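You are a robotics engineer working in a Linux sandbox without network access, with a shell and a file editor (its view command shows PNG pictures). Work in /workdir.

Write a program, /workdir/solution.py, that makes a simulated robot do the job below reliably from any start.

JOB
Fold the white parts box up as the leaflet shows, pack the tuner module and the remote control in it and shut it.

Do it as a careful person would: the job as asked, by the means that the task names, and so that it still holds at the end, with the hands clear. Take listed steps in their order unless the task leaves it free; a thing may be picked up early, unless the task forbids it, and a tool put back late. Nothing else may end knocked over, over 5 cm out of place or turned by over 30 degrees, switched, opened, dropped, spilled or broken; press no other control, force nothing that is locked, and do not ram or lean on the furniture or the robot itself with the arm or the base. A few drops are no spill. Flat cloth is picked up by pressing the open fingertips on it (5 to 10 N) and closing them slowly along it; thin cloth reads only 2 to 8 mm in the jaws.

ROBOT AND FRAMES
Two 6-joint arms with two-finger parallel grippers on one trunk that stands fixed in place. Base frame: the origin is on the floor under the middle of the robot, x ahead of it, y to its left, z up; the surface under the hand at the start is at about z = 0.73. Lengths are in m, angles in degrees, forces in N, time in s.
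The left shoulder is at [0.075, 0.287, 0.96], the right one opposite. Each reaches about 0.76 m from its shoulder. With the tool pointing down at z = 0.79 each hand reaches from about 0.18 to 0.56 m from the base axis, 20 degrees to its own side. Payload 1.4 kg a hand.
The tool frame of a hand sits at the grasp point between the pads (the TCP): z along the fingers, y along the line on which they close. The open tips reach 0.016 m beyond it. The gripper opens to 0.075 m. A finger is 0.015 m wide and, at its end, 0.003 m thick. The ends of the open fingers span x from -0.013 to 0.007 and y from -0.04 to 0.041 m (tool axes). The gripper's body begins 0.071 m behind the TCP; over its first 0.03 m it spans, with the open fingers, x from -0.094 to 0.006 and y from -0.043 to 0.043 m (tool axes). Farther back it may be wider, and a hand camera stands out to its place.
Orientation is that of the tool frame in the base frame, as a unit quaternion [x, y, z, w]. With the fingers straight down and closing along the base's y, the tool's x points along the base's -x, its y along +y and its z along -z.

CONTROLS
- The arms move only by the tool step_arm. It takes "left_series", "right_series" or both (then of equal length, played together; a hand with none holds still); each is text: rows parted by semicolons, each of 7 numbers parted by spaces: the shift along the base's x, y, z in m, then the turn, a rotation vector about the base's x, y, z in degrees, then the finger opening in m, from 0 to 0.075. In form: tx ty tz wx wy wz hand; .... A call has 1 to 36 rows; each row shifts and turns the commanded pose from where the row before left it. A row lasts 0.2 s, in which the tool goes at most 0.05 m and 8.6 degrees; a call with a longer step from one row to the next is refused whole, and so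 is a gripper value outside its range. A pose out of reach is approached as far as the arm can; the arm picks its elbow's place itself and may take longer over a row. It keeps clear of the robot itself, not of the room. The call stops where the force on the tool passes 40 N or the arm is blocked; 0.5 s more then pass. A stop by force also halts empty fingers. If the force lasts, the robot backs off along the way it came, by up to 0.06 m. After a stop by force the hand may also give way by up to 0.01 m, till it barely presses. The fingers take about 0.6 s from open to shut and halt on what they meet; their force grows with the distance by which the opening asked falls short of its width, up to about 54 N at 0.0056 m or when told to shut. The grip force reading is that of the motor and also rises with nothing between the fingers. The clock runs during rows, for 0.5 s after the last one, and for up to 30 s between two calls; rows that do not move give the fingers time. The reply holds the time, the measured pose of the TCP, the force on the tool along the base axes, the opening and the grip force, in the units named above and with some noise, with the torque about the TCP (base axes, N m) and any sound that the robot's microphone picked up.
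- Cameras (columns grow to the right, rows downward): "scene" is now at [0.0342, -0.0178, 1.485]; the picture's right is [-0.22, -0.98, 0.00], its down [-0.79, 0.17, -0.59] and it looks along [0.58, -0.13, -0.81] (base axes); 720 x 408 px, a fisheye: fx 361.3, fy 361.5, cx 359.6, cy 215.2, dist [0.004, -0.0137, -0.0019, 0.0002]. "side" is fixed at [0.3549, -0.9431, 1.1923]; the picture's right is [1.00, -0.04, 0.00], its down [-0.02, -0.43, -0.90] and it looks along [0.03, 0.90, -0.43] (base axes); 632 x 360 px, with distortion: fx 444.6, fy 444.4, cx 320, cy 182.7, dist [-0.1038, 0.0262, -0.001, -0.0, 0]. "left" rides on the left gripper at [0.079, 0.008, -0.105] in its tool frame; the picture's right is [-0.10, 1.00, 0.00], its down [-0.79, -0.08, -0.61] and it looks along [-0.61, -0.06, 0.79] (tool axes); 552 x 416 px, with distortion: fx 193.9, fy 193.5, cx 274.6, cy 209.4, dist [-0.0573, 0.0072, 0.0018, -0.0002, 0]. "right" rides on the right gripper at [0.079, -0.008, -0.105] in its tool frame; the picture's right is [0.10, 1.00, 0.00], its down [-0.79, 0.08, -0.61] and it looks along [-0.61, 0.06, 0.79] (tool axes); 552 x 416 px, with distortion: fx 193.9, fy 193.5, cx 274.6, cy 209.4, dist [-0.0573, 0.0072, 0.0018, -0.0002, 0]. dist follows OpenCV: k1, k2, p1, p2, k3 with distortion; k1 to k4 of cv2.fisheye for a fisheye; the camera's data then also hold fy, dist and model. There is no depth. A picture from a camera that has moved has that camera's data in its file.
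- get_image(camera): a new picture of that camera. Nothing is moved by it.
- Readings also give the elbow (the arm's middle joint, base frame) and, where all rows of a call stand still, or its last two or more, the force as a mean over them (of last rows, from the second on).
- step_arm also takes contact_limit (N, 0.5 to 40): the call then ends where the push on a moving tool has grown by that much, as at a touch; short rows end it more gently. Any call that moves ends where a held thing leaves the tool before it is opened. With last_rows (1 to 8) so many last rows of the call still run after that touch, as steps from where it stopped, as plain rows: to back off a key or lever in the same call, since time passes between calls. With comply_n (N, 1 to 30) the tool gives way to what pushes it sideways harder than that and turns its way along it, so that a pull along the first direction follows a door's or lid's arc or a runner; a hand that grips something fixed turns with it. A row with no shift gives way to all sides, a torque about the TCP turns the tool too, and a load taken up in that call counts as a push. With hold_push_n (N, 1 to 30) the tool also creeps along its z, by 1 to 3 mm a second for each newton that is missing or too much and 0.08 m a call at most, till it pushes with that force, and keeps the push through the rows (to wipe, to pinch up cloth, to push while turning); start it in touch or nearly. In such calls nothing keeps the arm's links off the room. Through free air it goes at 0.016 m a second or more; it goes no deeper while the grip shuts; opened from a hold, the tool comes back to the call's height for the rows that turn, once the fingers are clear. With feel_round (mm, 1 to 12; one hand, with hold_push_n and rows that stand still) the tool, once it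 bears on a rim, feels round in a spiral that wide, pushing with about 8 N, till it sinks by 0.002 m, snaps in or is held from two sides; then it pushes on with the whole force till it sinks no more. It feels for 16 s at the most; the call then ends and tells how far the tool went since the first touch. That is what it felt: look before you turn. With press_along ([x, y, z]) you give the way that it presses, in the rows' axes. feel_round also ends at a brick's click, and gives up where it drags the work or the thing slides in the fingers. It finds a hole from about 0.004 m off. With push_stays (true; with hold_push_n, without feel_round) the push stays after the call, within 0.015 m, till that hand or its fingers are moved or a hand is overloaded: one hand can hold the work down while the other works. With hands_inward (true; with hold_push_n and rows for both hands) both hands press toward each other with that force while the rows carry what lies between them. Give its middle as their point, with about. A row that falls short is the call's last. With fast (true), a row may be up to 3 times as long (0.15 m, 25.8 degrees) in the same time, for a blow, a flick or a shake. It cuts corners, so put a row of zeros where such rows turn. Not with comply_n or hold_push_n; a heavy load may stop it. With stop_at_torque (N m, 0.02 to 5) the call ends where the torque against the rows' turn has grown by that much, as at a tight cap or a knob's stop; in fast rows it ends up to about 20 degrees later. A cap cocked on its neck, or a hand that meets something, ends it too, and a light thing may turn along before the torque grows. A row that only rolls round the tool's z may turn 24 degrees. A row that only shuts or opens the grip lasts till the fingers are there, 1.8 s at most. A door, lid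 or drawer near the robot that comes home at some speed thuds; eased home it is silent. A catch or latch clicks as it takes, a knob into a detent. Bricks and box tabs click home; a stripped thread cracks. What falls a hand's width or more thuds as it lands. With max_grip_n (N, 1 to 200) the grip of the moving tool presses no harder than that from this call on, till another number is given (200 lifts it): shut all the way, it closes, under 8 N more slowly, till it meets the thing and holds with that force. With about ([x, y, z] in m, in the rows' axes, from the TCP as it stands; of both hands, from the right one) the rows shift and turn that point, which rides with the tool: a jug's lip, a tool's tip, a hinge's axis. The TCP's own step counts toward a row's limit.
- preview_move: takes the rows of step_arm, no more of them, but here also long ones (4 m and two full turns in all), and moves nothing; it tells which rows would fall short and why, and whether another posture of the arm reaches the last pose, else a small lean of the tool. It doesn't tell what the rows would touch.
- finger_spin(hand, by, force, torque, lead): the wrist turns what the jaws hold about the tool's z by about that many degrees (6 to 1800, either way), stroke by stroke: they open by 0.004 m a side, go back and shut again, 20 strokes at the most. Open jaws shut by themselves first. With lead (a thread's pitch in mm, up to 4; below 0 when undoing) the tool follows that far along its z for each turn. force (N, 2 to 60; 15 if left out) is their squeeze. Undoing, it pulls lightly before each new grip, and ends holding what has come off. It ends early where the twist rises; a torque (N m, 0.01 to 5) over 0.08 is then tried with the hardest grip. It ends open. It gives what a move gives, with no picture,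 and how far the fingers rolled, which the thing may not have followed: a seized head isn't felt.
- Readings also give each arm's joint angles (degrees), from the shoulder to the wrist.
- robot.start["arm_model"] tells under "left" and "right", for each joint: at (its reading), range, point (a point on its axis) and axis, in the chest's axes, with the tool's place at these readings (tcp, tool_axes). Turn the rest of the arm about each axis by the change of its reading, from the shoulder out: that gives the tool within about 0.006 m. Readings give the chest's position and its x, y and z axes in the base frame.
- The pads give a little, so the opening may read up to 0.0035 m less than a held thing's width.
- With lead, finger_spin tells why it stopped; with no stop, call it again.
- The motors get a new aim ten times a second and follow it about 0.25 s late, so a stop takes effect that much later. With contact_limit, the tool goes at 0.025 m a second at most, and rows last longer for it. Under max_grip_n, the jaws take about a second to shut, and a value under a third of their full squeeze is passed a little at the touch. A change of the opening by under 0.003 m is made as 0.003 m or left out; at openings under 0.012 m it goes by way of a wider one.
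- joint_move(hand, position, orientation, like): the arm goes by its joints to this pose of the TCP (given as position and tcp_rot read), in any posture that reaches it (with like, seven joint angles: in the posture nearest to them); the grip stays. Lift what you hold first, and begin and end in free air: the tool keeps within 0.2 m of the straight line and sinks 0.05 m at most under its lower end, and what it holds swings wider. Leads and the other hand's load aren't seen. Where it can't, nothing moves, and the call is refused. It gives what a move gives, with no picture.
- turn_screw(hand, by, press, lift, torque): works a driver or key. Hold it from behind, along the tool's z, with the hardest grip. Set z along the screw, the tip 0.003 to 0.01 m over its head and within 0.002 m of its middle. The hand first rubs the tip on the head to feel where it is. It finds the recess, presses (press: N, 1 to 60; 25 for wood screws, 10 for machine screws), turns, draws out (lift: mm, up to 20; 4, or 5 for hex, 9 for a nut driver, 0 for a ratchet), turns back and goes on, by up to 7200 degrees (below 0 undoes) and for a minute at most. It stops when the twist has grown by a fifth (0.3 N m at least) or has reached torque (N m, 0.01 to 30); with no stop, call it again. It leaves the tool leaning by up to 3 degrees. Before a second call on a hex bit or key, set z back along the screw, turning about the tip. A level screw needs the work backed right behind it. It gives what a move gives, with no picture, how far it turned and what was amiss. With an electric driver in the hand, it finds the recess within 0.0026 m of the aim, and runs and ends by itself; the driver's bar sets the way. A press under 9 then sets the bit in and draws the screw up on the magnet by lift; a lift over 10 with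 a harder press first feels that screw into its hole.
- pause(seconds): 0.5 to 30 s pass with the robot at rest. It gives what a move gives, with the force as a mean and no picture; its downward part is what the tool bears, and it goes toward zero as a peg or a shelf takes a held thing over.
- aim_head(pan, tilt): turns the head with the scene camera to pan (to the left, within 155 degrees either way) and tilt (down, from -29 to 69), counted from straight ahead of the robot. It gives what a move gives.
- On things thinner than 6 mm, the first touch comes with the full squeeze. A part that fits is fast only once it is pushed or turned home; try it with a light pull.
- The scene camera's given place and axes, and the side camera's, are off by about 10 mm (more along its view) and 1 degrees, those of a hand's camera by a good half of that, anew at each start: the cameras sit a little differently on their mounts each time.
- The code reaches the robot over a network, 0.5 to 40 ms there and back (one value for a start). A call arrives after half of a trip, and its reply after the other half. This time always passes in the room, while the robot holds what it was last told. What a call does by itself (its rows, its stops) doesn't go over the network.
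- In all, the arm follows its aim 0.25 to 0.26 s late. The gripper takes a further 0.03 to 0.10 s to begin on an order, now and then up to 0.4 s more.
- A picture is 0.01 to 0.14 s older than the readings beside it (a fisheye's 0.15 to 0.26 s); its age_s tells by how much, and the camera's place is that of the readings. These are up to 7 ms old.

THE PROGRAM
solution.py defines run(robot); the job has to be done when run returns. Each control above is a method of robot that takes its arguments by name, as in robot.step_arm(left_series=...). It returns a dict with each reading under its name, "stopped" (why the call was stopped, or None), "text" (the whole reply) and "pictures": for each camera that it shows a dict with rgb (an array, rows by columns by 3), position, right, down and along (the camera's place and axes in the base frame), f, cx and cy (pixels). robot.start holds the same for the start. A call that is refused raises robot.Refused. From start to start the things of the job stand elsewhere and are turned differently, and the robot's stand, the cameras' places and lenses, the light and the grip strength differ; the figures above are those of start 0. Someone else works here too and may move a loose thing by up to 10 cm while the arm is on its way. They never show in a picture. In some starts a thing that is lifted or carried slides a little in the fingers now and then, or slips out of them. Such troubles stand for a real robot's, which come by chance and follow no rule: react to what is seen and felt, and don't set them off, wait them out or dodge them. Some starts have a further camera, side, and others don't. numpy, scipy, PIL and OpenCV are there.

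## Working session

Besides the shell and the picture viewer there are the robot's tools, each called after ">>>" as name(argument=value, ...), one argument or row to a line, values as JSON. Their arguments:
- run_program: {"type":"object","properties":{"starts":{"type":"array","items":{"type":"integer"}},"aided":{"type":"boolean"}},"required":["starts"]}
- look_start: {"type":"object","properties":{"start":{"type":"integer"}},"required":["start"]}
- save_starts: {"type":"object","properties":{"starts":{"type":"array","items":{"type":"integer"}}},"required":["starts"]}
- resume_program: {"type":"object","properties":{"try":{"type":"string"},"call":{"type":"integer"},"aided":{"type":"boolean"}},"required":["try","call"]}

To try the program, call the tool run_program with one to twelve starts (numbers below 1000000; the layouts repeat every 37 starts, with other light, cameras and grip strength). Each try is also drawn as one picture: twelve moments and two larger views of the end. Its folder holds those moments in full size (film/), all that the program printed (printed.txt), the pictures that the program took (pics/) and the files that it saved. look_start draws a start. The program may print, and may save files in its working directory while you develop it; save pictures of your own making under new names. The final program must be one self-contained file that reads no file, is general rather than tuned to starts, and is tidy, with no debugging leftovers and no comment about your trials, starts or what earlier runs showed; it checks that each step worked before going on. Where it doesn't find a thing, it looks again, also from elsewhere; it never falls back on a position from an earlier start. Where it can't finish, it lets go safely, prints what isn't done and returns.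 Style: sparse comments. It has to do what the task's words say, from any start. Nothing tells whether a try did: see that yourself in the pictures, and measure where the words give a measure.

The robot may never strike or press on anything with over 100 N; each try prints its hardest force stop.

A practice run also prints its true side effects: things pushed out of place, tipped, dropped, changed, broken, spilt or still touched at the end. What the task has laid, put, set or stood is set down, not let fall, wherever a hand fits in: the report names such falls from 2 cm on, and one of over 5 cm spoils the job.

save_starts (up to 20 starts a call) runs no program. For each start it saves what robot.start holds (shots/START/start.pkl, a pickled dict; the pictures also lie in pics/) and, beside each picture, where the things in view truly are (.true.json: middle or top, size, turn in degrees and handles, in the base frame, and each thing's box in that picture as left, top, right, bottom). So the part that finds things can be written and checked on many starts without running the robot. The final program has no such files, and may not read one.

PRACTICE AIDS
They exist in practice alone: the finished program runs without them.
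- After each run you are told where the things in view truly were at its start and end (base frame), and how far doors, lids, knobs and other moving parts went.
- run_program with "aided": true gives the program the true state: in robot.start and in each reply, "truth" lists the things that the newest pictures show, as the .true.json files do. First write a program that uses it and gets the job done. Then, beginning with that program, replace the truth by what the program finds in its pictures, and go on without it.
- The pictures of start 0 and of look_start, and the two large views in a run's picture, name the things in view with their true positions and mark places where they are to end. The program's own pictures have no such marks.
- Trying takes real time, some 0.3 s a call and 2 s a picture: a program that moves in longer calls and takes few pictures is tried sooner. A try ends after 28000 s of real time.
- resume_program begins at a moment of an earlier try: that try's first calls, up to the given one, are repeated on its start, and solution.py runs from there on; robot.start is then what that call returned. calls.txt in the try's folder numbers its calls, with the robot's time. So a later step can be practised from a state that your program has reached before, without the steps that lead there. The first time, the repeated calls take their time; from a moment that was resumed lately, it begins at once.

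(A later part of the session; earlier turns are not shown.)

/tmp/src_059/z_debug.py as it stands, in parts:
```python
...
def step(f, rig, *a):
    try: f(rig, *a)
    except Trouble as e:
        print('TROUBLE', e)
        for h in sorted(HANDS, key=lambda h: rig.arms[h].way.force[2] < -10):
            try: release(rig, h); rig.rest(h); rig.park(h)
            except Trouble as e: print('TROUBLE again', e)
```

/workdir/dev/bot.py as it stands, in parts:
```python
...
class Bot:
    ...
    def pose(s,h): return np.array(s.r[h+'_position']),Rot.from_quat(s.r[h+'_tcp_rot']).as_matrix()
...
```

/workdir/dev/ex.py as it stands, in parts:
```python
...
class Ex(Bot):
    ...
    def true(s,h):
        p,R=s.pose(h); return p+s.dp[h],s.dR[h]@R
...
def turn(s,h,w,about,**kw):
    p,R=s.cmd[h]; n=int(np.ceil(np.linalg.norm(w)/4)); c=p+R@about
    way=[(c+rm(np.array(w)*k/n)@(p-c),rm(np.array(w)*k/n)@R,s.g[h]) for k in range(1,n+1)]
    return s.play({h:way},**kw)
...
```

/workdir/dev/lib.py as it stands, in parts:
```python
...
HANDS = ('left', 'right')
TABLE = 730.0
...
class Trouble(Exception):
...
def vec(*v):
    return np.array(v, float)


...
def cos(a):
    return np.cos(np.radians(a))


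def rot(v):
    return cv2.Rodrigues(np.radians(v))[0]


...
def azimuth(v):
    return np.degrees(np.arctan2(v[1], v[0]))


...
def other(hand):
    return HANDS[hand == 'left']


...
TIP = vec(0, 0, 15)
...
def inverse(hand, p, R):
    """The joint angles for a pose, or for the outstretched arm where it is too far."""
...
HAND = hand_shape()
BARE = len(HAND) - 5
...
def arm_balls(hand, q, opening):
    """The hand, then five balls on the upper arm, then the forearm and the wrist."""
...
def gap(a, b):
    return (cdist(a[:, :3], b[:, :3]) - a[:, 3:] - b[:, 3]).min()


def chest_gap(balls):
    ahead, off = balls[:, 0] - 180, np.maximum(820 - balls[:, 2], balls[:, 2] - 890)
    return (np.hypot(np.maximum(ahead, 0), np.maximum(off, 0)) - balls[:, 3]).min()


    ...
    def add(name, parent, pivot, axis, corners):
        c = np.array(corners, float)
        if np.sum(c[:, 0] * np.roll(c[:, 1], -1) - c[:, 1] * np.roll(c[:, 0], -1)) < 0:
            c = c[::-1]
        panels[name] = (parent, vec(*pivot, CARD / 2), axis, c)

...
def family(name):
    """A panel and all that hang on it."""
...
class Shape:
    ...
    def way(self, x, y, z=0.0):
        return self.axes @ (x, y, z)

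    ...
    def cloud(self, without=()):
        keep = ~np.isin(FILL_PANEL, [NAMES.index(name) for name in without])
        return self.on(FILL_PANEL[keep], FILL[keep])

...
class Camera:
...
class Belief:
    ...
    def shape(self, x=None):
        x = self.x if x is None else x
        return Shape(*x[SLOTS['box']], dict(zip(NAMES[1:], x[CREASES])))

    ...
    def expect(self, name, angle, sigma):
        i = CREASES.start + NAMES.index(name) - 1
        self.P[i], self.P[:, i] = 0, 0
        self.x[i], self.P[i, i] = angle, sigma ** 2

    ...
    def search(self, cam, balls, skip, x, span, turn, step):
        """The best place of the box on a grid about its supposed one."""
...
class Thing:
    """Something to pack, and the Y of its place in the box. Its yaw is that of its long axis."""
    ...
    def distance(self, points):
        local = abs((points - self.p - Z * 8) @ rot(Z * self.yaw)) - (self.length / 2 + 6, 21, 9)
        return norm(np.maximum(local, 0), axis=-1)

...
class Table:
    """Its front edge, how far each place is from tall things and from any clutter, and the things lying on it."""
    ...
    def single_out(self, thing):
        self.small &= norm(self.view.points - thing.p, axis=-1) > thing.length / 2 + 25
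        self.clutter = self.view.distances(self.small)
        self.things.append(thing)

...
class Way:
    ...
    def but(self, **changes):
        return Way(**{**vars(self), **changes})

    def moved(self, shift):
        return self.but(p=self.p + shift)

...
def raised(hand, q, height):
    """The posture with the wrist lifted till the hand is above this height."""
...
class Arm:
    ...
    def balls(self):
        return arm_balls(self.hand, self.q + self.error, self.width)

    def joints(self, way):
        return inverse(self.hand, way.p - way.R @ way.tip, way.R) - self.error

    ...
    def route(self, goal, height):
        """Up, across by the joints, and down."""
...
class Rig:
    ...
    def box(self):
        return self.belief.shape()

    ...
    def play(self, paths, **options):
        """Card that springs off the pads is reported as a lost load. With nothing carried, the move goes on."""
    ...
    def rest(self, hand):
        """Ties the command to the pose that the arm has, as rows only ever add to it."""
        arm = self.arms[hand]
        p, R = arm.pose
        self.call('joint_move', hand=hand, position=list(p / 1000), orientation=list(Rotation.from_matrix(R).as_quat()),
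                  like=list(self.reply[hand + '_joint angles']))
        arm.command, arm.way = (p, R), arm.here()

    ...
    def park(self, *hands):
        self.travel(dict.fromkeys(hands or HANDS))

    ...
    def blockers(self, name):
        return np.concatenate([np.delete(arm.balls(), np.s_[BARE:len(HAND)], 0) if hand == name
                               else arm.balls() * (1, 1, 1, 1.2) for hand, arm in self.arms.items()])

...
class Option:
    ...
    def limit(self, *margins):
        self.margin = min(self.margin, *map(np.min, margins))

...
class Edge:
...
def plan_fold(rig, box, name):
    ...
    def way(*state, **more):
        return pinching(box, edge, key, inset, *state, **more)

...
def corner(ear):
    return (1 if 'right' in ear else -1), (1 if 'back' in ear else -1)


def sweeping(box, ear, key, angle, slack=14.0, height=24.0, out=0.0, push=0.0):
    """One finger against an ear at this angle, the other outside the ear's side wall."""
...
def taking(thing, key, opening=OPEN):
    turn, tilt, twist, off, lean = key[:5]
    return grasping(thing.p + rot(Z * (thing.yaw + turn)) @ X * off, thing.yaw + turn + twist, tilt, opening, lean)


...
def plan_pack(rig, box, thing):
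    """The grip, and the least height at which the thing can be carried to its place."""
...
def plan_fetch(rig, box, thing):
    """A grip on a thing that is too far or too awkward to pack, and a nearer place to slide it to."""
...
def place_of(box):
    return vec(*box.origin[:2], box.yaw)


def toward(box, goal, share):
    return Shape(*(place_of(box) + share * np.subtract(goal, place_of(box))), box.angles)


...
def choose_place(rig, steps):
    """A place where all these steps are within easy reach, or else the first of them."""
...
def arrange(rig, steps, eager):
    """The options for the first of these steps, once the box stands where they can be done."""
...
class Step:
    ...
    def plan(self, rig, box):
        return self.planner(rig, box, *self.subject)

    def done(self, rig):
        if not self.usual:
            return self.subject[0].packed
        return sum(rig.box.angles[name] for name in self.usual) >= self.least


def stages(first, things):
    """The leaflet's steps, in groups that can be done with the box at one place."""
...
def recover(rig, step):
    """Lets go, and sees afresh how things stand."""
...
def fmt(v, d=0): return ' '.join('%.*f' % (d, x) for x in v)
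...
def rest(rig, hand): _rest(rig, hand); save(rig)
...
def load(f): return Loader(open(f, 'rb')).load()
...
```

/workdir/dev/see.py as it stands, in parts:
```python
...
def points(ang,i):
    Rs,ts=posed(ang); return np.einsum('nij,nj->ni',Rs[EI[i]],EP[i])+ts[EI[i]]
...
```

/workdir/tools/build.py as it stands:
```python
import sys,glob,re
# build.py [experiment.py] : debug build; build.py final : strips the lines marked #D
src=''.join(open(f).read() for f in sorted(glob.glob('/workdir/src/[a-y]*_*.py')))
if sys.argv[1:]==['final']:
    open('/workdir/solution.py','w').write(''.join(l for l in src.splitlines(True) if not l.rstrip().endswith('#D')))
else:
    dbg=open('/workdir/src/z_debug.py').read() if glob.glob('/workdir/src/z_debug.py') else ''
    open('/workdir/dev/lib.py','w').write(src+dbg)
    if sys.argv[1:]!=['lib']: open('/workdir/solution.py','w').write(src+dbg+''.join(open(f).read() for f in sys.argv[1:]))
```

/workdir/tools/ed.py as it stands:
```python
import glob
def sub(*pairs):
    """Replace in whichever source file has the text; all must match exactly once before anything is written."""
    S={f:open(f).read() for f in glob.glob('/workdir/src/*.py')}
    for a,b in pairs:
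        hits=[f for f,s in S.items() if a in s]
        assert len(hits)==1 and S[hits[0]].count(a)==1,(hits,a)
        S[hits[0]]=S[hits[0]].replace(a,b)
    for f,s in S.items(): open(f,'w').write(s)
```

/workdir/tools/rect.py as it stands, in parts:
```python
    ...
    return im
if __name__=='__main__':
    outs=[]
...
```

```bash
cd /workdir; cut -c1-260 runs/074_start84/log.txt; cat /tmp/m.py
```

```text
   134 VISION left True 0.64 0.0 -19.4 -2.7 {}
belief ear -28.53217267598121 side 88.46051239646798 {'right front ear': -28.7, 'right side': 89.0, 'front': 0.1, 'top': -0.0, 'inner': -0.0, 'right back ear': -28.9, 'flap': 0.0, 'lid': -0.0, 'left wing': 0.2, 'right wing': 0.0, 'back': 0.1, 'left side': 84.4
135 down | l tip 144 -111 9 err 4 -1 1 F -3 5 -12 g 44.5 |
138 near | l tip 142 -112 7 err 13 -2 0 F -4 4 -11 g 44.2 |
139 a -29 | l tip 140 -113 7 err 20 -3 -0 F -7 5 -14 g 43.8 | RFear -29 Rside 89 RBear -29 Lside 84 LBear -8 LFear -8
142 a -21 | l tip 139 -114 7 err 25 -1 0 F -7 3 -13 g 43.8 | RFear -29 Rside 89 RBear -29 Lside 84 LBear -8 LFear -8
145 a -13 | l tip 179 -114 18 err 70 1 11 F -9 1 -12 g 43.2 | RFear -18 Rside 89 RBear -29 Lside 84 LBear -8 LFear -8
148 a -6 | l tip 179 -114 18 err 75 2 11 F -10 1 -12 g 43.2 | RFear -16 Rside 89 RBear -29 Lside 84 LBear -8 LFear -8
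151 a 2 | l tip 178 -114 19 err 80 3 12 F -11 1 -12 g 42.9 | RFear -15 Rside 89 RBear -29 Lside 84 LBear -8 LFear -8
154 a 9 | l tip 178 -114 20 err 85 2 11 F -12 -0 -10 g 42.9 | RFear -14 Rside 89 RBear -29 Lside 84 LBear -8 LFear -8
157 a 17 | l tip 175 -114 20 err 88 1 10 F -12 0 -10 g 42.9 | RFear -11 Rside 89 RBear -29 Lside 84 LBear -8 LFear -8
160 a 25 | l tip 169 -113 20 err 87 -0 8 F -11 1 -10 g 43.2 | RFear -5 Rside 90 RBear -29 Lside 84 LBear -8 LFear -8
163 a 32 | l tip 163 -112 20 err 86 -3 7 F -11 2 -11 g 43.2 | Rside 92 RBear -29 Lside 84 LBear -8 LFear -8
import sys; sys.path.insert(0,'/workdir/dev')
from lib import *
import glob
run=sys.argv[1]; ims=[]
for n in sys.argv[2:]:
    f=glob.glob('runs/%s/p_%03d_*.pkl'%(run,int(n)))[0]; P=load(f); im=cv2.resize(P['cam'].rgb[...,::-1],(480,360)).copy()
    cv2.putText(im,f.split('/')[-1][2:-4],(4,16),0,0.5,(0,255,255),1); ims.append(im)
while len(ims)%3 and len(ims)>3: ims.append(ims[0]*0)
cv2.imwrite('view/m.png',np.vstack([np.hstack(ims[i:i+3]) for i in range(0,len(ims),3)]))
```

```bash
cd /workdir; cat > /tmp/q.py <<'EOF'
import sys; sys.path.insert(0,'/workdir/dev')
from lib import *
run=sys.argv[1]
for n in sys.argv[3:]:
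    a,d=load('runs/%s/st/%s.pkl'%(run,n)); arm=a['arms'][sys.argv[2]]
    print(n,'q',arm.q,'cmd',inverse(arm.hand,*arm.command),'p',arm.pose[0], 'err', arm.error)
EOF
python /tmp/q.py 074_start84 left 135 138 139 142 145 148; python /tmp/m.py 074_start84 136 137 140 141 146 147
```

```text
135 q [ 20.8  18.3 159.4 -14.7  55.3 -60.3] cmd [ 21.2  19.7 159.7 -16.3  56.3 -59.7] p [242.7 163.3 739.6] err [ 2.  -0.1 -0.3 -2.5 -2.1 -1.9]
138 q [ 19.5  19.3 157.3 -11.4  53.9 -60.7] cmd [ 19.7  21.  156.3 -13.8  55.9 -61.7] p [244.3 163.9 739.3] err [ 2.  -0.1 -0.3 -2.5 -2.1 -1.9]
139 q [ 18.4  20.  155.6  -8.4  53.  -61.2] cmd [ 18.4  21.8 153.5 -14.3  57.2 -63.1] p [246.4 165.  739.8] err [ 2.  -0.1 -0.3 -2.5 -2.1 -1.9]
142 q [ 17.5  20.5 154.7  -6.8  51.8 -62. ] cmd [ 17.3  22.2 152.3 -13.   56.6 -64.5] p [246.8 165.3 740.3] err [ 2.  -0.1 -0.3 -2.5 -2.1 -1.9]
145 q [ 14.2  25.8 143.2  12.   47.2 -65.7] cmd [ 13.4  27.1 139.8  -2.3  55.1 -69.3] p [251.5 165.5 746. ] err [ 2.  -0.1 -0.3 -2.5 -2.1 -1.9]
148 q [ 13.8  26.6 142.   13.6  46.6 -65.9] cmd [ 12.9  27.7 138.4  -2.   54.7 -70. ] p [252.2 165.4 746.2] err [ 2.  -0.1 -0.3 -2.5 -2.1 -1.9]
```

View /workdir/view/m.png

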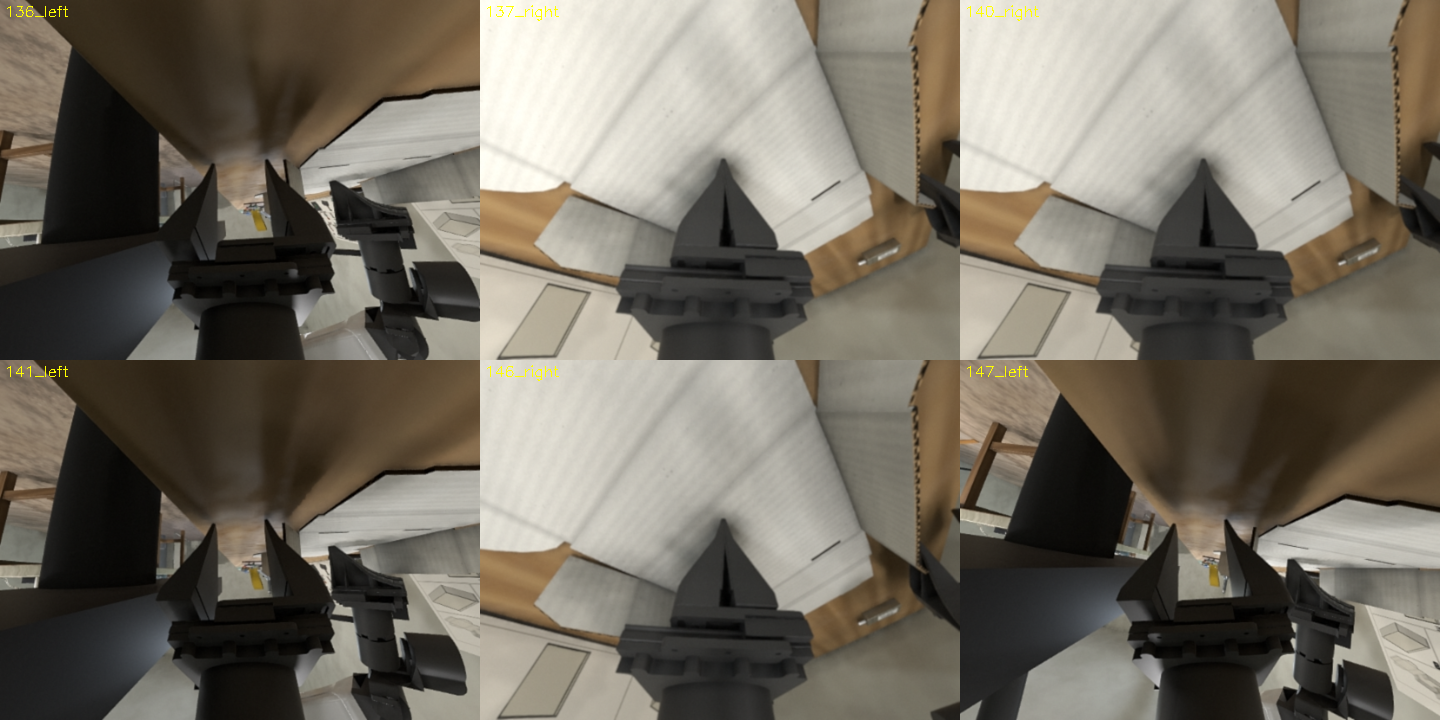

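```bash
cd /workdir; cat > /tmp/vs.py <<'EOF'
import sys; sys.path.insert(0,'/workdir/dev')
from lib import *
import glob,re,os
out=[]
for f in sorted(glob.glob('runs/06[35]*/log.txt')):
    key=None
    for l in open(f):
        m=re.search(r'== crease the (\w+) side', l)
        if m: key=m[1]
        elif '==' in l: key=None
        if key and ' up ' in l:
            n=int(l.split()[0]); d=os.path.dirname(f)
            row=[]
            for k in (3,8):
                p=next((d+'/st/%d.pkl'%j for j in range(n+k,n+k+4) if os.path.exists(d+'/st/%d.pkl'%j)),None)
                if not p: continue
                a,D_=load(p); A=a['belief'].shape().angles; T=D_['angles']
                s=key+' side'; e=[key+' front ear',key+' back ear']
                row.append('%.1f/%.1f e %.0f,%.0f/%.0f'%(A[s],T[s],A[e[0]],A[e[1]],T[e[0]]))
            out.append((T[s],d[5:8]+d[-2:],*row))
for r in sorted(out): print(*r[1:],sep=' | ')
EOF
python /tmp/vs.py
```

```text
Traceback (most recent call last):
  File "/tmp/vs.py", line 12, in <module>
    n=int(l.split()[0]); d=os.path.dirname(f)
ValueError: invalid literal for int() with base 10: 'Stopped,'
```

```bash
cd /workdir; sed -i "s/if key and ' up ' in l:/if key and re.match(r'\\\\d+ up ', l):/" /tmp/vs.py; python /tmp/vs.py
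```

```text
06582 | 80.1/81.0 e -1,-1/-1 | 80.8/81.0 e -1,-1/-1
06579 | 81.2/81.4 e -1,-1/-1 | 81.5/81.4 e -1,-1/-1
06588 | 85.0/83.5 e 0,0/-1 | 82.8/83.5 e -1,0/-1
06577 | 82.9/83.6 e -2,-2/-1 | 82.9/83.6 e -1,-2/-1
06355 | 82.5/83.9 e -5,-8/-1 | 83.0/83.9 e -2,-1/-1
06581 | 83.0/84.0 e -1,-1/-1 | 83.2/84.0 e -1,-1/-1
06575 | 90.0/84.1 e -8,-10/-1 | 83.6/84.1 e -1,-1/-1
06350 | 83.4/84.4 e -2,-2/-2 | 83.6/84.4 e -2,-2/-2
06337 | 84.0/84.5 e -3,-3/-4 | 83.9/84.5 e -3,-3/-4
06347 | 83.1/84.5 e -3,-4/-4 | 83.6/84.5 e -3,-4/-4
06584 | 84.5/84.5 e -7,-7/-8 | 85.0/84.5 e -7,-7/-8
06576 | 84.7/84.6 e -3,3/-4 | 84.4/84.6 e -4,2/-4
06580 | 80.0/84.6 e -8,-12/-8 | 85.2/84.6 e -7,-12/-8
06589 | 84.5/84.7 e -5,-4/-4 | 84.5/84.7 e -5,-4/-4
06363 | 84.4/84.8 e -4,-4/-4 | 84.4/84.8 e -4,-4/-4
06577 | 84.6/84.8 e -5,-5/-5 | 84.6/84.8 e -5,-5/-5
06589 | 84.4/84.9 e -5,-5/-5 | 84.7/84.9 e -5,-5/-5
06581 | 84.6/85.0 e -5,-5/-5 | 84.6/85.0 e -5,-5/-5
06371 | 85.6/85.3 e -5,-6/-6 | 85.4/85.3 e -5,-6/-6
06371 | 84.6/85.4 e -7,-7/-7 | 85.3/85.4 e -7,-7/-7
06579 | 82.5/85.4 e -8,-12/-7 | 84.5/85.4 e -7,-7/-7
06368 | 85.0/85.6 e 0,-8/-8 | 85.9/85.6 e -7,-7/-8
06588 | 85.2/85.6 e -8,-8/-8 | 84.8/85.6 e -8,-8/-8
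06350 | 85.6/85.7 e -8,-7/-8 | 85.8/85.7 e -8,-7/-8
06575 | 82.5/85.7 e 2,-8/-8 | 82.4/85.7 e -4,-0/-8
06582 | 81.2/85.9 e -18,-8/-8 | 85.1/85.9 e -9,-8/-8
06349 | 80.0/86.0 e -8,-8/-9 | 86.1/86.0 e -8,-9/-9
06368 | 85.3/86.0 e -12,-11/-12 | 85.9/86.0 e -12,-11/-12
06580 | 80.0/86.4 e -8,-10/-13 | 80.3/86.4 e -8,-4/-13
06355 | 86.2/86.5 e -10,-13/-13 | 86.2/86.5 e -5,-13/-13
06363 | 87.8/86.6 e -9,-8/-11 | 88.6/86.6 e -9,-15/-11
06349 | 82.5/86.7 e -12,-8/-14 | 79.6/86.7 e -10,-12/-14
06337 | 82.5/86.9 e -8,-12/-14 | 82.5/86.9 e -8,-10/-14
06347 | 77.5/87.7 e -8,-8/-17 | 88.9/87.7 e -19,-8/-17
06576 | 88.7/90.0 e -15,-29/-29 | 87.4/90.0 e -15,-29/-29
06584 | 82.5/90.3 e -8,-8/-29 | 90.4/90.3 e -28,-29/-29
06347 | 82.5/92.0 e -10,-8/-30 | 87.5/92.0 e -15,-16/-30
```

```bash
cd /workdir; for s in 76 85; do echo == $s; grep -n -B3 -A3 -E "Trying|Stopped|ROUTE" runs/065_start$s/log.txt | cut -c1-330 | tail -32; done; grep -h ROUTE runs/06[35]*/log.txt | awk '{print $5,$6,$7}' | sort -n -k3 | head -30 | tr '\n' ';'
```

```text
== 76
37-136 shifted | l tip 99 0 35 err -0 0 -0 F 0 0 1 g 2.4 | | box moved -10 2 1 tilt 0
38-   139 VISION left True 0.78 -0.7 5.0 1.0 {'RBear': '5/-4'}
39-139 == fold in the left front ear (left, 1, 0, 3, 0) (right, 0 50 3, -130, 10, 90) 0.36 at 369 96 179 |
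40:Trying again to fold in the left front ear: the left front ear jammed.
41:   152 ROUTE left gaps 68 114 -14 at [0 0 3] of 19
42-   153 >> ['left hand out of reach, approached as far as the arm can: row 1 (row 1: the arm would meet the other arm; short by 0.013 m and 4.0 degrees)'] 
43:Stopped, as a move was cut short: out of reach. Not done: fold in the left front ear, fold in the left back ear, fold in the right front ear, fold in the right back ear, bend the top of the front wall, roll the front wall over the ears, bend up the left wing, crease the left wing, bend up the right wing, crease the right wing
44:   158 ROUTE left gaps 146 156 -1 at [0 3 2] of 19
45-160 END {RFear: -3.8, Rside: 84.3, front: -0.0, top: 1.1, RBear: -4.1, Lwing: 0.2, Lside: 90.4, LFear: 35.3, LBear: -28.7, back: 0.1, inner: 1.3, lid: -0.1, Rwing: 0.1, flap: 0.0} real 1054 cpu 23 | Lside 90 LFear 35
== 85
10-53 pinch from 38 inset 21 top 150 end 14 wait 0.0 | l tip -35 -0 72 err 0 -0 -3 F 0 0 0 g 74.9 | Lside 64
11-55 == crease the left side (left, 45, 90, -10, 0) (right, 55 50 3, -90, 10, 45) 1.00 at 436 116 185 |
12-   64 >> ['left hand out of reach, approached as far as the arm can: row 19 (row 19: the arm would meet the other arm; short by 0.006 m and 1.0 degrees)'] 
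13:Trying again to crease the left side: a move was cut short: out of reach.
14:   69 ROUTE left gaps 78 187 -36 at [0 0 3] of 21
15-   70 >> ['left hand out of reach, approached as far as the arm can: row 2 (row 2: the arm would meet the other arm; short by 0.011 m and 4.0 degrees)'] 
16:Stopped, as a move was cut short: out of reach. Not done: crease the left side, bend up the right side, crease the right side, fold in the left front ear, fold in the left back ear, fold in the right front ear, fold in the right back ear, bend the top of the front wall, roll the front wall over the ears, bend up the left wing
17-   72 >> ['left hand out of reach, approached as far as the arm can: row 5 (row 5: the arm would meet the other arm; short by 0.027 m and 0.0 degrees)'] 
18-   74 >> ['left hand out of reach, approached as far as the arm can: row 4 (row 4: the arm would meet the other arm; short by 0.006 m and 0.0 degrees)'] 
19-   76 >> ['left hand out of reach, approached as far as the arm can: row 4 (row 4: the arm would meet the other arm; short by 0.006 m and 0.0 degrees)'] 
20:   80 ROUTE left gaps 89 196 8 at [0 0 4] of 19
21-82 END {flap: 0.0, inner: -0.0, RFear: 0.1, top: -0.1, front: 0.2, Rside: 0.2, Rwing: 0.0, Lside: 73.7, LBear: -1.0, LFear: -1.0, back: 0.1, Lwing: 0.2, lid: -0.1, RBear: 0.1} real 532 cpu 8 | Lside 74
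78 187 -36;68 114 -14;32 169 -11;146 156 -1;89 196 8;10 145 94;
```

```bash
cd /workdir; cut -c1-250 runs/065_start83/log.txt | head -30; ls shots | tr '\n' ' '; ls shots/9 shots/9/pics; python -c "
import json; d=json.load(open('shots/9/pics/000_scene.true.json')); print(type(d)); 
for t in (d if isinstance(d,list) else d['things'])[:4]: print(t)"; ls runs | grep 060_ | tr '\n' ' '
```

```text
   4 VISION scene True 0.85 -13.0 -2.6 -0.2 {}
7 table ((295.0), (695.0)) |
   7 SEEN tuner  scene True 0.78 at 420 327 err 6 -2 -2 z 0 tilt 0
   7 SEEN remote scene True 0.67 at 400 -240 err -8 -2 -2 z 0 tilt 0
Trying again to bend up the right side: there is no place where the hands can bend up the right side.
   13 VISION scene True 0.88 -4.7 -1.4 -0.5 {}
Trying again to bend up the right side: there is no place where the hands can bend up the right side.
   21 VISION scene True 0.88 -4.7 -1.5 -0.5 {}
Trying again to bend up the right side: there is no place where the hands can bend up the right side.
   29 VISION scene True 0.88 -4.7 -1.5 -0.5 {}
Trying again to bend up the right side: there is no place where the hands can bend up the right side.
   37 VISION scene True 0.88 -4.7 -1.5 -0.5 {}
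Trying again to bend up the right side: there is no place where the hands can bend up the right side.
   45 VISION scene True 0.88 -4.7 -1.5 -0.5 {}
Trying again to bend up the right side: there is no place where the hands can bend up the right side.
   53 VISION scene True 0.88 -4.8 -1.5 -0.5 {}
Stopped, as it failed to bend up the right side. Not done: bend up the right side, crease the right side, bend up the left side, crease the left side, fold in the right front ear, fold in the right back ear, fold in the left front ear, fold in the le
57 END {Rwing: 0.0, flap: -0.0, lid: -0.0, RBear: 0.0, back: -0.0, Rside: -0.0, Lwing: 0.0, LBear: 0.0, RFear: -0.0, Lside: 0.0, front: -0.0, top: -0.0, inner: -0.0} real 232 cpu 7 |
0 1 10 11 12 13 14 15 16 17 18 19 2 20 21 22 23 24 25 26 27 28 29 3 30 31 32 33 34 35 36 4 5 6 7 8 9 shots/9:
pics
start.pkl

shots/9/pics:
000_left.json
000_left.png
000_left.true.json
000_right.json
000_right.png
000_right.true.json
000_scene.json
000_scene.png
000_scene.true.json
000_side.json
000_side.png
000_side.true.json
<class 'dict'>
{'name': 'white parts box', 'centre': [0.521, 0.099, 0.731], 'size': [0.193, 0.143, 0.003], 'yaw': 152.0, 'tilt': 0, 'foot_top_z': [0.73, 0.733], 'box': [256, 98, 344, 179]}
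{'name': 'tuner module', 'centre': [0.424, 0.322, 0.738], 'size': [0.042, 0.084, 0.017], 'yaw': 58.0, 'tilt': 0, 'foot_top_z': [0.73, 0.747], 'box': [204, 162, 225, 197]}
{'name': 'white parts box inside', 'top': [0.52, 0.098, 0.733], 'size': [0.166, 0.106], 'yaw': 152.0}
{'name': 'remote control', 'centre': [0.409, -0.24, 0.738], 'size': [0.042, 0.12, 0.016], 'yaw': -105.0, 'tilt': 0, 'foot_top_z': [0.73, 0.746], 'box': [435, 140, 457, 188]}
060_start37 060_start41 060_start47 060_start49 060_start50 060_start55 060_start60 060_start63 060_start64 060_start68 060_start71 060_start73 
```

```bash
cd /workdir; PYTHONPATH=tools python - <<'EOF'
from ed import sub
sub(("""    way = sweeping(box, ear, key, angle, 0, height, out, push).moved(box.way(0, corner(ear)[1] * 6 * cos(angle)))
    return way.but(opening=45.0, tip=vec(way.tip[0], -np.sign(way.tip[1]) * 22.5, way.tip[2]))
""", """    (s, t), way = corner(ear), sweeping(box, ear, key, angle, 0, height, out, push)
    tip = TIP + (6 * key[0], np.sign(way.R[:, 1] @ box.way(s, 0)) * 22.5, 0)
    return way.moved(box.way(0, t * 6 * cos(angle))).but(opening=45.0, tip=tip)
"""),
("""                rooms.append(np.delete(arm_balls(hand, aim, way.opening), np.s_[BARE:upper.stop], 0))
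""", """                aimed = arm_balls(hand, aim, way.opening)
                aimed[BARE:len(HAND), 3] -= 10
                rooms.append(np.delete(aimed, upper, 0))
"""),
("""                self.limit(chest_gap(rooms[-1]) / 20, ((1.7 if way in passing else 1) - stretch) / 0.2)
""", """                self.limit(chest_gap(np.delete(aimed, np.s_[BARE:upper.stop], 0)) / 20,
                           ((1.7 if way in passing else 1) - stretch) / 0.2)
"""),
('''    def route(self, goal, height):
        """Up, across by the joints, and down."""
        first, last = self.q + self.error, self.joints(goal) + self.error
        a, b = raised(self.hand, first, height), raised(self.hand, last, height)
        across = [raised(self.hand, q, height) for q in np.linspace(a, b, int(abs(b - a).max() / 3) + 2)[1:]]
''', '''    def route(self, goal, height, swing):
        """Up, across by the joints with the shoulder swung so far outward, and down."""
        first, last = self.q + self.error, self.joints(goal) + self.error
        a, b = raised(self.hand, first, height), raised(self.hand, last, height)
        stops = [a, *(np.r_[min(q[0], max(a[0], b[0]) - swing), q[1:]] for q in (a, b)), b]
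        across = [raised(self.hand, q, height) for u, v in zip(stops, stops[1:])
                  for q in np.linspace(u, v, int(abs(v - u).max() / 3) + 2)[1:]]
'''),
('''    def travel(self, goals):
        """Takes hands over the box to these ways, or to their parking places where there is none."""
        height, paths = max(self.box.cloud()[:, 2].max(), TABLE + 55) + 30, {}
''', '''    def clear_route(self, hand, goal):
        """A route over the box, and the least distance that it keeps from the other arm."""
        arm, obstacle, found = self.arms[hand], self.arms[other(hand)].balls(), []
        for swing in (0, 8, 16):
            ways = arm.route(goal, max(self.box.cloud()[:, 2].max(), TABLE + 55) + 30, swing)
            room = min(gap(arm_balls(hand, arm.joints(way) + arm.error, way.opening), obstacle) for way in ways)
            found.append((ways, room - swing / 4))
            if room > 15:
                break
        return max(found, key=lambda f: f[1])

    def travel(self, goals):
        """Takes hands to these ways, or to their parking places where there is none. Near hands go in turn."""
        paths, rooms = {}, {}
'''),
("""                paths[hand] = arm.route(goal, height)
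""", """                paths[hand], rooms[hand] = self.clear_route(hand, goal)
"""),
("""        if paths:
            self.play(paths)
""", """        if len(paths) > 1 and min(rooms.values()) < 25:
            for hand in sorted(rooms, key=rooms.get, reverse=True):
                self.travel({hand: goals[hand]})
        elif paths:
            self.play(paths)
"""),
("""        rig.rest(hand)
    for hand in HANDS:
        rig.park(hand)
""", """        rig.rest(hand)
    rig.park()
"""),
("""    step, rig.failed = steps[0], set()
    for _ in range(6):
        if step.done(rig):
            return
        options = []
        try:
            options = arrange(rig, steps, eager)
            step.moves(rig, *step.subject, *options)
        except Trouble as trouble:
            print(f'Trying again to {step.name}: {trouble}.')
            recover(rig, step)
        rig.failed |= {(option.hand, option.key) for option in options[:1]}
    if not step.done(rig):
        raise Trouble(f'it failed to {step.name}')
""", """    step, rig.failed, troubled = steps[0], set(), False
    for tries_left in range(7, -1, -1):
        try:
            if troubled:
                recover(rig, step)
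            troubled = False
            if step.done(rig):
                return
            if tries_left:
                options = arrange(rig, steps, eager)
                rig.failed.add((options[0].hand, options[0].key))
                step.moves(rig, *step.subject, *options)
        except Trouble as trouble:
            print(f'Trying again to {step.name}: {trouble}.')
            troubled = True
    raise Trouble(f'it failed to {step.name}')
"""),
("CREASING = {'side': (145, 10), 'wing': (166, 0)}", "CREASING = {'side': (149, 13), 'wing': (166, 0)}"),
("cost = 0.2 * (key[2] < 0) + abs(key[3]) / 60 + abs(key[0]) / 300 + 0.4 * (abs(key[1]) > 90)",
 "cost = (key[2] < 0) * (0.4 + (key[1] == 0)) + abs(key[3]) / 60 + abs(key[0]) / 300 + 0.4 * (abs(key[1]) > 90)"),
)
EOF
grep -n "rig.failed" src/*.py
```

```text
src/e_plan.py:10:        self.cost = cost + 1.5 * ((hand, self.key) in rig.failed)
src/k_job.py:100:    step, rig.failed, troubled = steps[0], set(), False
src/k_job.py:110:                rig.failed.add((options[0].hand, options[0].key))
```

```bash
cd /workdir; PYTHONPATH=tools python - <<'EOF'
from ed import sub
sub(('''def plan_fetch(rig, box, thing):
    """A grip on a thing that is too far or too awkward to pack, and a nearer place to slide it to."""
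''','''def plan_fetch(rig, box, thing, wanted):
    """A grip on a thing that lies badly, and a handier place to slide it to, clear of these wanted points."""
'''),
("""        goal.limit(0.4, (rig.table.room(load) - 25) / 15, (cdist(load, card) - 30) / 15, (load[:, 0] - rig.table.edge - 25) / 15)
""","""        goal.limit(0.4, (rig.table.room(load) - 25) / 15, (load[:, 0] - rig.table.edge - 25) / 15,
                   (cdist(load, card) - 30) / 15, (cdist(load[-3:], wanted) - 50) / 30)
"""),
("""def fetch(rig, thing):
    margin, option, goal = plan_fetch(rig, rig.box, thing)
""","""def fetch(rig, thing, wanted):
    margin, option, goal = plan_fetch(rig, rig.box, thing, wanted)
"""),
("""            fetch(rig, thing)
""","""            fetch(rig, thing, rig.box.cloud())
"""),
('''    """A place where all these steps are within easy reach, or else the first of them."""
''','''    """A place where all these steps are within easy reach, or else the first of them, and its grade (0 is best)."""
'''),
("""    for count, bar, tries in ((len(steps), 1, 40), (2, 1, 60), (1, 1, 120), (1, 0.2, 120)):
""","""    for grade, (count, bar, tries) in enumerate(((len(steps), 1, 40), (2, 1, 60), (1, 1, 120), (1, 0.2, 120))):
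"""),
("""                return None if place == here else place
            order.sort(key=lambda k: k != failed)
    raise Trouble(f'there is no place where the hands can {steps[0].name}')
""",'''                return None if place == here else place, grade
            order.sort(key=lambda k: k != failed)
    return None, 4


def make_room(rig, steps):
    """Chooses a place for the box. Things to pack that keep it from all good ones are slid aside first."""
    goal, grade = choose_place(rig, steps)
    table, things = rig.table, rig.table.things
    if grade > 1 and things and steps[0].usual:
        try:
            table.things = []
            better, promise = choose_place(rig, steps)
            if better and promise < grade:
                wanted = np.concatenate([toward(rig.box, better, share).cloud() for share in (0, 0.5, 1)])
                for thing in things:
                    table.things = [lying for lying in things if lying is not thing]
                    if thing.distance(wanted).min() < 25:
                        fetch(rig, thing, wanted)
                table.things = things
                goal, grade = choose_place(rig, steps)
        finally:
            table.things = things
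    if grade == 4:
        raise Trouble(f'there is no place where the hands can {steps[0].name}')
    return goal
'''),
("goal = choose_place(rig, steps) if eager or", "goal = make_room(rig, steps) if eager or"),
)
EOF
python tools/build.py lib
cat > /tmp/p37.py <<'EOF'
import sys; sys.path.insert(0,'/workdir/dev')
import lib
from lib import *
import glob,time,json,types
from multiprocessing import Pool
def one(n):
    t=time.time(); S=pickle.load(open('shots/%d/start.pkl'%n,'rb')); T={x['name']:x for x in json.load(open('shots/%d/pics/000_scene.true.json'%n))['things']}
    for cam in ('side','left','right'):
        try:
            for x in json.load(open('shots/%d/pics/000_%s.true.json'%(n,cam)))['things']: T.setdefault(x['name'],x)
        except FileNotFoundError: pass
    rig=Rig(types.SimpleNamespace(start=S)); B=rig.belief; b=T['white parts box']
    B.x[18:21]=b['centre'][0]*1000,b['centre'][1]*1000,b['yaw']%360
    things=[Thing('tuner module',70,False,-17),Thing('remote control',120,True,33)]
    rig.table=Table(Camera(S['pictures']['scene']),B.shape(),rig.blockers('scene'))
    for th in things:
        x=T[th.name]; th.p=vec(x['centre'][0]*1000,x['centre'][1]*1000,TABLE); th.yaw=x['yaw']+90; rig.table.single_out(th)
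    out=[str(n),'e%.0f'%rig.table.edge,fmt(place_of(rig.box))]
    def fake(rig,thing,wanted):
        m,o,gl=plan_fetch(rig,rig.box,thing,wanted); out.append('FETCH(%s %.1f %s %s)'%(thing.name[0],m,o.key,gl.key))
        if m<0: return
        (way,length,turn),first=gl.key,taking(thing,o.key)
        last=first.moved(rot(Z*way)@X*length).but(R=rot(Z*turn)@first.R)
        thing.yaw=azimuth(-last.R[:,0]); thing.p=(last.p+rot(Z*thing.yaw)@X*-o.key[3])*(1,1,0)+Z*TABLE
    lib.fetch=fake
    first = max(HANDS, key=lambda side: plan_fold(rig, rig.box, side + ' side')[1].worth); out.append(first[0])
    for g,group in enumerate(stages(first,things)):
        out.append('|')
        for k,st in enumerate(group):
            m=st.plan(rig,rig.box)[0]
            if (k==0 and g) or m<0.3*st.need:
                try: goal=make_room(rig,group[k:])
                except Trouble as e: out.append('NOPLACE'); goal=None
                if goal: B.x[18:21]=goal; out.append('['+fmt(goal)+']'); m=st.plan(rig,rig.box)[0]
            out.append(('%.1f'%m).replace('0.','.').replace('1.0','1'))
            if not st.usual:
                th=st.subject[0]; rig.table.things.remove(th)
                for _ in range(3):
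                    m,o=plan_pack(rig,rig.box,th); out.append('(%.1f)'%m)
                    if m>=0.15: break
                    fake(rig,th,rig.box.cloud())
            for nm,v in st.usual.items(): B.expect(nm,v,1)
            if 'crease' in st.name and 'side' in st.name:
                for nm in family(st.subject[0])[1:]: B.expect(nm,-25,1)
    return ' '.join(out)+' %.0fs'%(time.time()-t)
def safe(n):
    try: return one(n)
    except Exception as e: return '%d ERR %r'%(n,e)
if __name__=='__main__':
    with Pool(2) as p:
        for r in p.imap(safe,[int(a) for a in sys.argv[1:]] or range(37)): print(r,flush=True)
EOF
OMP_NUM_THREADS=1 timeout 570 python /tmp/p37.py
```

```text
0 e240 469 -8 152 r | .9 1 | [413 -55 158] .9 1 1 .6 [368 -30 172] .8 1 .8 .6 | [398 -5 179] .5 1 1.1 1 1.1 | .3 .2 | .6 (0.6) .9 (0.9) 1 17s
1 e200 414 189 145 l | 1.2 1 | [383 195 172] .5 1 1 .8 1 .9 1.2 .7 | [413 170 165] 1.2 .9 .6 .7 .7 | FETCH(r 0.4 (180, 20, 0, 0, 0) (270, 100, 25)) [383 70 165] .5 .1 | [398 45 179] .6 (0.6) .9 (0.8) 1 60s
2 e200 371 95 134 l | .9 1 | [353 95 172] .5 .5 1 [353 95 165] .8 1 [398 95 165] .7 1.2 .8 | 1.2 1 [368 95 179] .5 .8 .9 | .3 .1 | .6 (0.6) .9 (0.6) 1 25s
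3 e195 401 124 177 l | 1.2 1 | [398 45 179] 1 1 1 .9 1 1 1.2 1 | [383 45 179] .9 .9 .7 1 1.2 | .4 .1 | [398 -5 179] .6 (0.6) .9 (-1.2) FETCH(r 0.4 (0, -10, 0, 0, 0) (0, 100, -25)) (0.9) 1 18s
4 e240 436 11 353 l | 1.1 1 | [398 5 361] 1.1 1 1 1 .7 1 1.2 .5 | 1 1 1.2 1 1.1 | .3 .1 | .6 (0.6) .9 (0.9) 1 15s
5 e245 440 106 165 r | .3 1 | NOPLACE -1.6 .6 1 .4 NOPLACE -9.0 NOPLACE -9.0 1.1 .2 | 1.1 1 .9 1 [398 170 179] .7 | NOPLACE -9.0 .2 | [398 -5 179] .6 (0.6) .9 (0.9) 1 30s
6 e245 509 204 153 l | [398 120 153] .7 1 | [383 170 172] .4 1 1 1 1 .9 1.2 .7 | 1.1 1 .3 .5 .7 | FETCH(r 0.0 (180, 20, 0, 0, 0) (270, 140, 0)) [398 -5 179] .3 .2 | .6 (0.6) .9 (0.9) 1 38s
7 e205 389 16 176 r | .9 1 | .9 .9 1 1 1 1 1.2 1 | .7 .9 1.2 1 1.2 | .4 .1 | .6 (0.6) .9 (0.9) 1 17s
8 e240 449 -49 225 l | 1.2 1 | [383 -30 179] .6 1 1 1 1 1 1.2 .5 | 1.2 1 .8 .9 1.2 | .5 .1 | .6 (0.6) .9 (0.9) 1 18s
9 e305 521 99 152 r | FETCH(t 0.4 (0, 20, 0, 0, 0) (120, 25, 25)) FETCH(r -0.7 (180, 20, 35, 40.0, -8) (330, 140, 25)) NOPLACE -1.1 1 | FETCH(t 0.4 (180, 20, 0, 0, 0) (150, 25, 0)) FETCH(r -0.7 (180, 20, 35, 40.0, -8) (330, 140, 25)) NOPLACE -1.6 FETCH(r -0.7 (180, 20, 35, 40.0, -8) (330, 140, 25)) NOPLACE -9.0 1 1 FETCH(r -0.7 (180, 20, 35, 40.0, -8) (330, 140, 25)) NOPLACE -9.0 .1 .4 FETCH(r -0.7 (180, 20, 35, 40.0, -8) (330, 140, 25)) NOPLACE -9.0 | [413 145 179] .9 1 1.2 1 1.2 | FETCH(r 0.4 (180, 20, 0, 0, 0) (270, 140, 25)) [413 20 165] .7 .1 | [398 -5 179] .6 (0.6) .9 (0.3) 1 87s
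10 e185 457 35 146 r | .9 1 | [398 20 179] 1.2 1 1 1 1 1 1.2 1 | .8 1 1.2 1 1.2 | .4 .1 | .6 (0.6) .9 (0.6) 1 16s
11 e300 432 116 185 l | 1.2 1 | [398 -5 179] .4 1 1 1 1 1 1.2 1 | 1.2 1 .4 1 1.1 | .3 .2 | .6 (0.6) .9 (0.4) 1 16s
12 e185 331 153 214 l | 1.2 1 | [398 145 179] .5 1 .8 1 1 1 1.2 .7 | 1 1 .7 1 1.1 | FETCH(r 0.3 (180, 20, 0, 0, 0) (180, 100, 25)) [398 -5 179] .3 .2 | .6 (0.6) .9 (-1.6) FETCH(r 0.4 (0, -10, 35, 0, 8) (330, 140, 25)) (0.3) 1 53s
13 e370 508 72 163 r | NOPLACE -1 1 | [428 120 186] 1.1 1 1 1 1 [443 95 158] 1 1 .7 | [473 120 179] .2 1 [473 95 172] .7 1 .6 | NOPLACE -9.0 [458 45 165] .2 | [428 -5 179] .6 (0.6) .9 (-1.6) FETCH(r 0.4 (0, 45, 0, 0, 0) (180, 140, -25)) (0.9) 1 100s
14 e220 457 -13 352 l | .5 1 | [398 5 361] 1.1 1 1 1 1 1 1.2 1 | 1 1 1.2 1 1.2 | .3 .1 | .6 (-1.1) FETCH(t 0.4 (180, -10, 0, 0, 0) (330, 100, 25)) (0.6) .9 (0.9) 1 19s
15 e330 521 59 168 r | [428 -5 168] .5 1 | [398 -5 179] 1.1 1 1 1 1 1 1.2 1 | [428 -5 179] .4 .9 1.2 1 1.2 | .3 .1 | .6 (0.5) .9 (0.4) 1 19s
16 e315 481 -44 176 r | [413 -5 176] .4 1 | 1 1 1 1 1 1 1.1 1 | [413 -5 179] .4 1 1.2 1 1.1 | .3 .1 | .6 (0.6) .9 (0.8) 1 18s
17 e180 412 85 162 l | .4 1 | NOPLACE -1.6 .8 NOPLACE -9.0 1 .3 FETCH(r 0.4 (180, 20, 0, 0, 0) (210, 100, 0)) [458 20 186] 1 1 1 | [413 20 179] 1.2 1 .9 1 1.2 | .4 .2 | .6 (0.6) .9 (0.9) 1 19s
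18 e340 503 69 194 r | [443 95 194] .9 1 | [398 20 179] 1.2 1 1 1 1 1 1.2 1 | [443 70 179] .5 1 1 1 1.2 | [398 -5 179] .3 .2 | .6 (-3.8) FETCH(t 0.4 (180, 45, 20, 0, 0) (210, 140, 0)) (0.6) .9 (0.6) 1 20s
19 e255 483 33 141 r | .4 1 | .3 1 1 1 FETCH(r 0.4 (180, 20, 0, 0, 0) (240, 140, 0)) [368 -30 172] 1 1 1.2 .9 | [368 70 179] .4 .8 1.2 1 1.2 | .4 .1 | [398 -5 179] .6 (0.6) .9 (0.9) 1 23s
20 e345 504 -22 196 r | [443 45 196] .6 1 | [428 45 179] .7 .9 1 1 1 1 1.2 1 | [443 45 179] .4 1 1.1 1 1 | .4 .1 | .6 (0.6) .9 (0.6) 1 17s
21 e205 430 -6 179 l | .4 .7 | .4 1 1 1 1 1 1 1 | 1.1 1 .4 .9 .8 | [383 45 179] .3 .2 | [398 -5 179] .6 (0.6) .9 (0.9) 1 24s
22 e180 343 121 191 l | 1.2 1 | [398 20 179] .9 1 1 1 1 1 1.2 1 | 1.2 1 .8 1 1 | .4 .1 | .6 (0.3) .9 (0.9) 1 16s
23 e175 325 -8 342 r | 1.2 1 | NOPLACE -1.1 .2 1 1 NOPLACE -9.0 [368 -20 347] 1 .4 1 | [353 -45 347] 1 1 .4 1 1 | .5 [353 -45 361] .1 | [398 30 361] .6 (-3.4) FETCH(t 0.2 (0, 20, -35, 0, 8) (30, 60, 0)) (0.5) .9 (0.9) 1 43s
24 e185 390 37 200 l | 1.2 1 | [398 70 179] .9 1 1 1 1 1 1.2 .9 | 1.1 1 .7 1 1.1 | .3 .1 | [398 -5 179] .6 (0.6) .9 (0.9) 1 15s
25 e205 319 10 10 r | .9 1 | FETCH(t 0.1 (0, 20, 0, 0, 0) (90, 140, 0)) [368 55 -6] .5 1 [368 55 1] .5 1 .3 1 1.1 1 | 1.1 1 .6 .8 1.2 | .2 .1 | .6 (0.6) .9 (0.9) 1 39s
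26 e245 421 24 170 r | .9 1 | [398 -5 179] 1.1 1 1 1 .7 1 1.2 1 | 1 1 1.2 1 1.1 | .3 .1 | .6 (0.6) .9 (-1.6) FETCH(r 0.4 (0, 35, 35, 0, 0) (180, 140, 25)) (0.9) 1 18s
27 e270 388 -74 3 r | 1 1 | .7 1 1 1 1 1 1.2 .7 | 1.2 1 .6 1 1.2 | .3 .1 | [398 5 1] .6 (0.6) .9 (0.9) 1 20s
28 e235 423 64 356 r | .8 .8 | .5 1 .9 1 1 1 1 1 | [413 -20 361] 1.2 1 .9 1 1.2 | .3 .1 | .6 (0.6) .6 (0.9) 1 17s
29 e195 483 95 162 r | [413 95 162] .6 1 | .3 1 1 1 .7 1 1.2 .8 | [428 95 179] .5 1 1 .9 1.2 | [428 45 186] .4 .1 | [398 -5 179] .6 (0.6) .9 (0.9) 1 20s
30 e305 496 124 188 r | .2 1 | [398 70 179] 1 1 1 1 1 1 1.2 .9 | [413 70 179] .8 1 1.2 1 1.2 | .3 .1 | [398 -5 179] .6 (0.6) .9 (0.9) 1 16s
31 e195 360 183 357 r | 1.2 1 | [398 105 361] .7 1 1 1 1 .9 1.2 .9 | [398 5 361] 1.2 1 1 1 1.1 | .3 .1 | [398 30 361] .6 (0.6) .7 (0.2) 1 15s
32 e375 513 131 157 l | [473 20 157] .4 .8 | .2 1 [443 45 179] 1 1 1 1 1.1 1 | 1.1 1 [473 95 179] .1 1 1.2 | [443 45 179] .4 .2 | .6 (0.6) .9 (0.5) 1 39s
33 e205 352 2 3 r | .9 1 | [398 30 1] .8 1 1 1 1 1 1.1 1 | 1.2 1 1.1 1 1.2 | .5 .1 | .6 (0.6) .9 (0.9) 1 16s
34 e195 309 12 334 r | 1.2 1 | [383 -20 368] .9 1 1 1 1 .9 1.2 1 | .5 1 .4 .5 .7 | [398 5 361] .3 .1 | .6 (-5.5) FETCH(t 0.0 (180, -10, 35, 0, -8) (330, 140, -25)) (0.6) .9 (0.9) 1 19s
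35 e305 495 -36 12 l | [413 5 12] 1.1 1 | [398 5 1] 1.1 1 1 1 1 1 1.2 1 | [413 5 1] .8 1 1.2 1 1.1 | .3 .1 | .6 (0.6) .9 (0.9) 1 17s
36 e120 320 38 26 r | 1.2 1 | [398 30 1] .8 1 1 1 1 1 1.1 1 | 1.2 1 1.1 1 1.2 | .5 .1 | .6 (0.6) .9 (0.9) 1 16s
```

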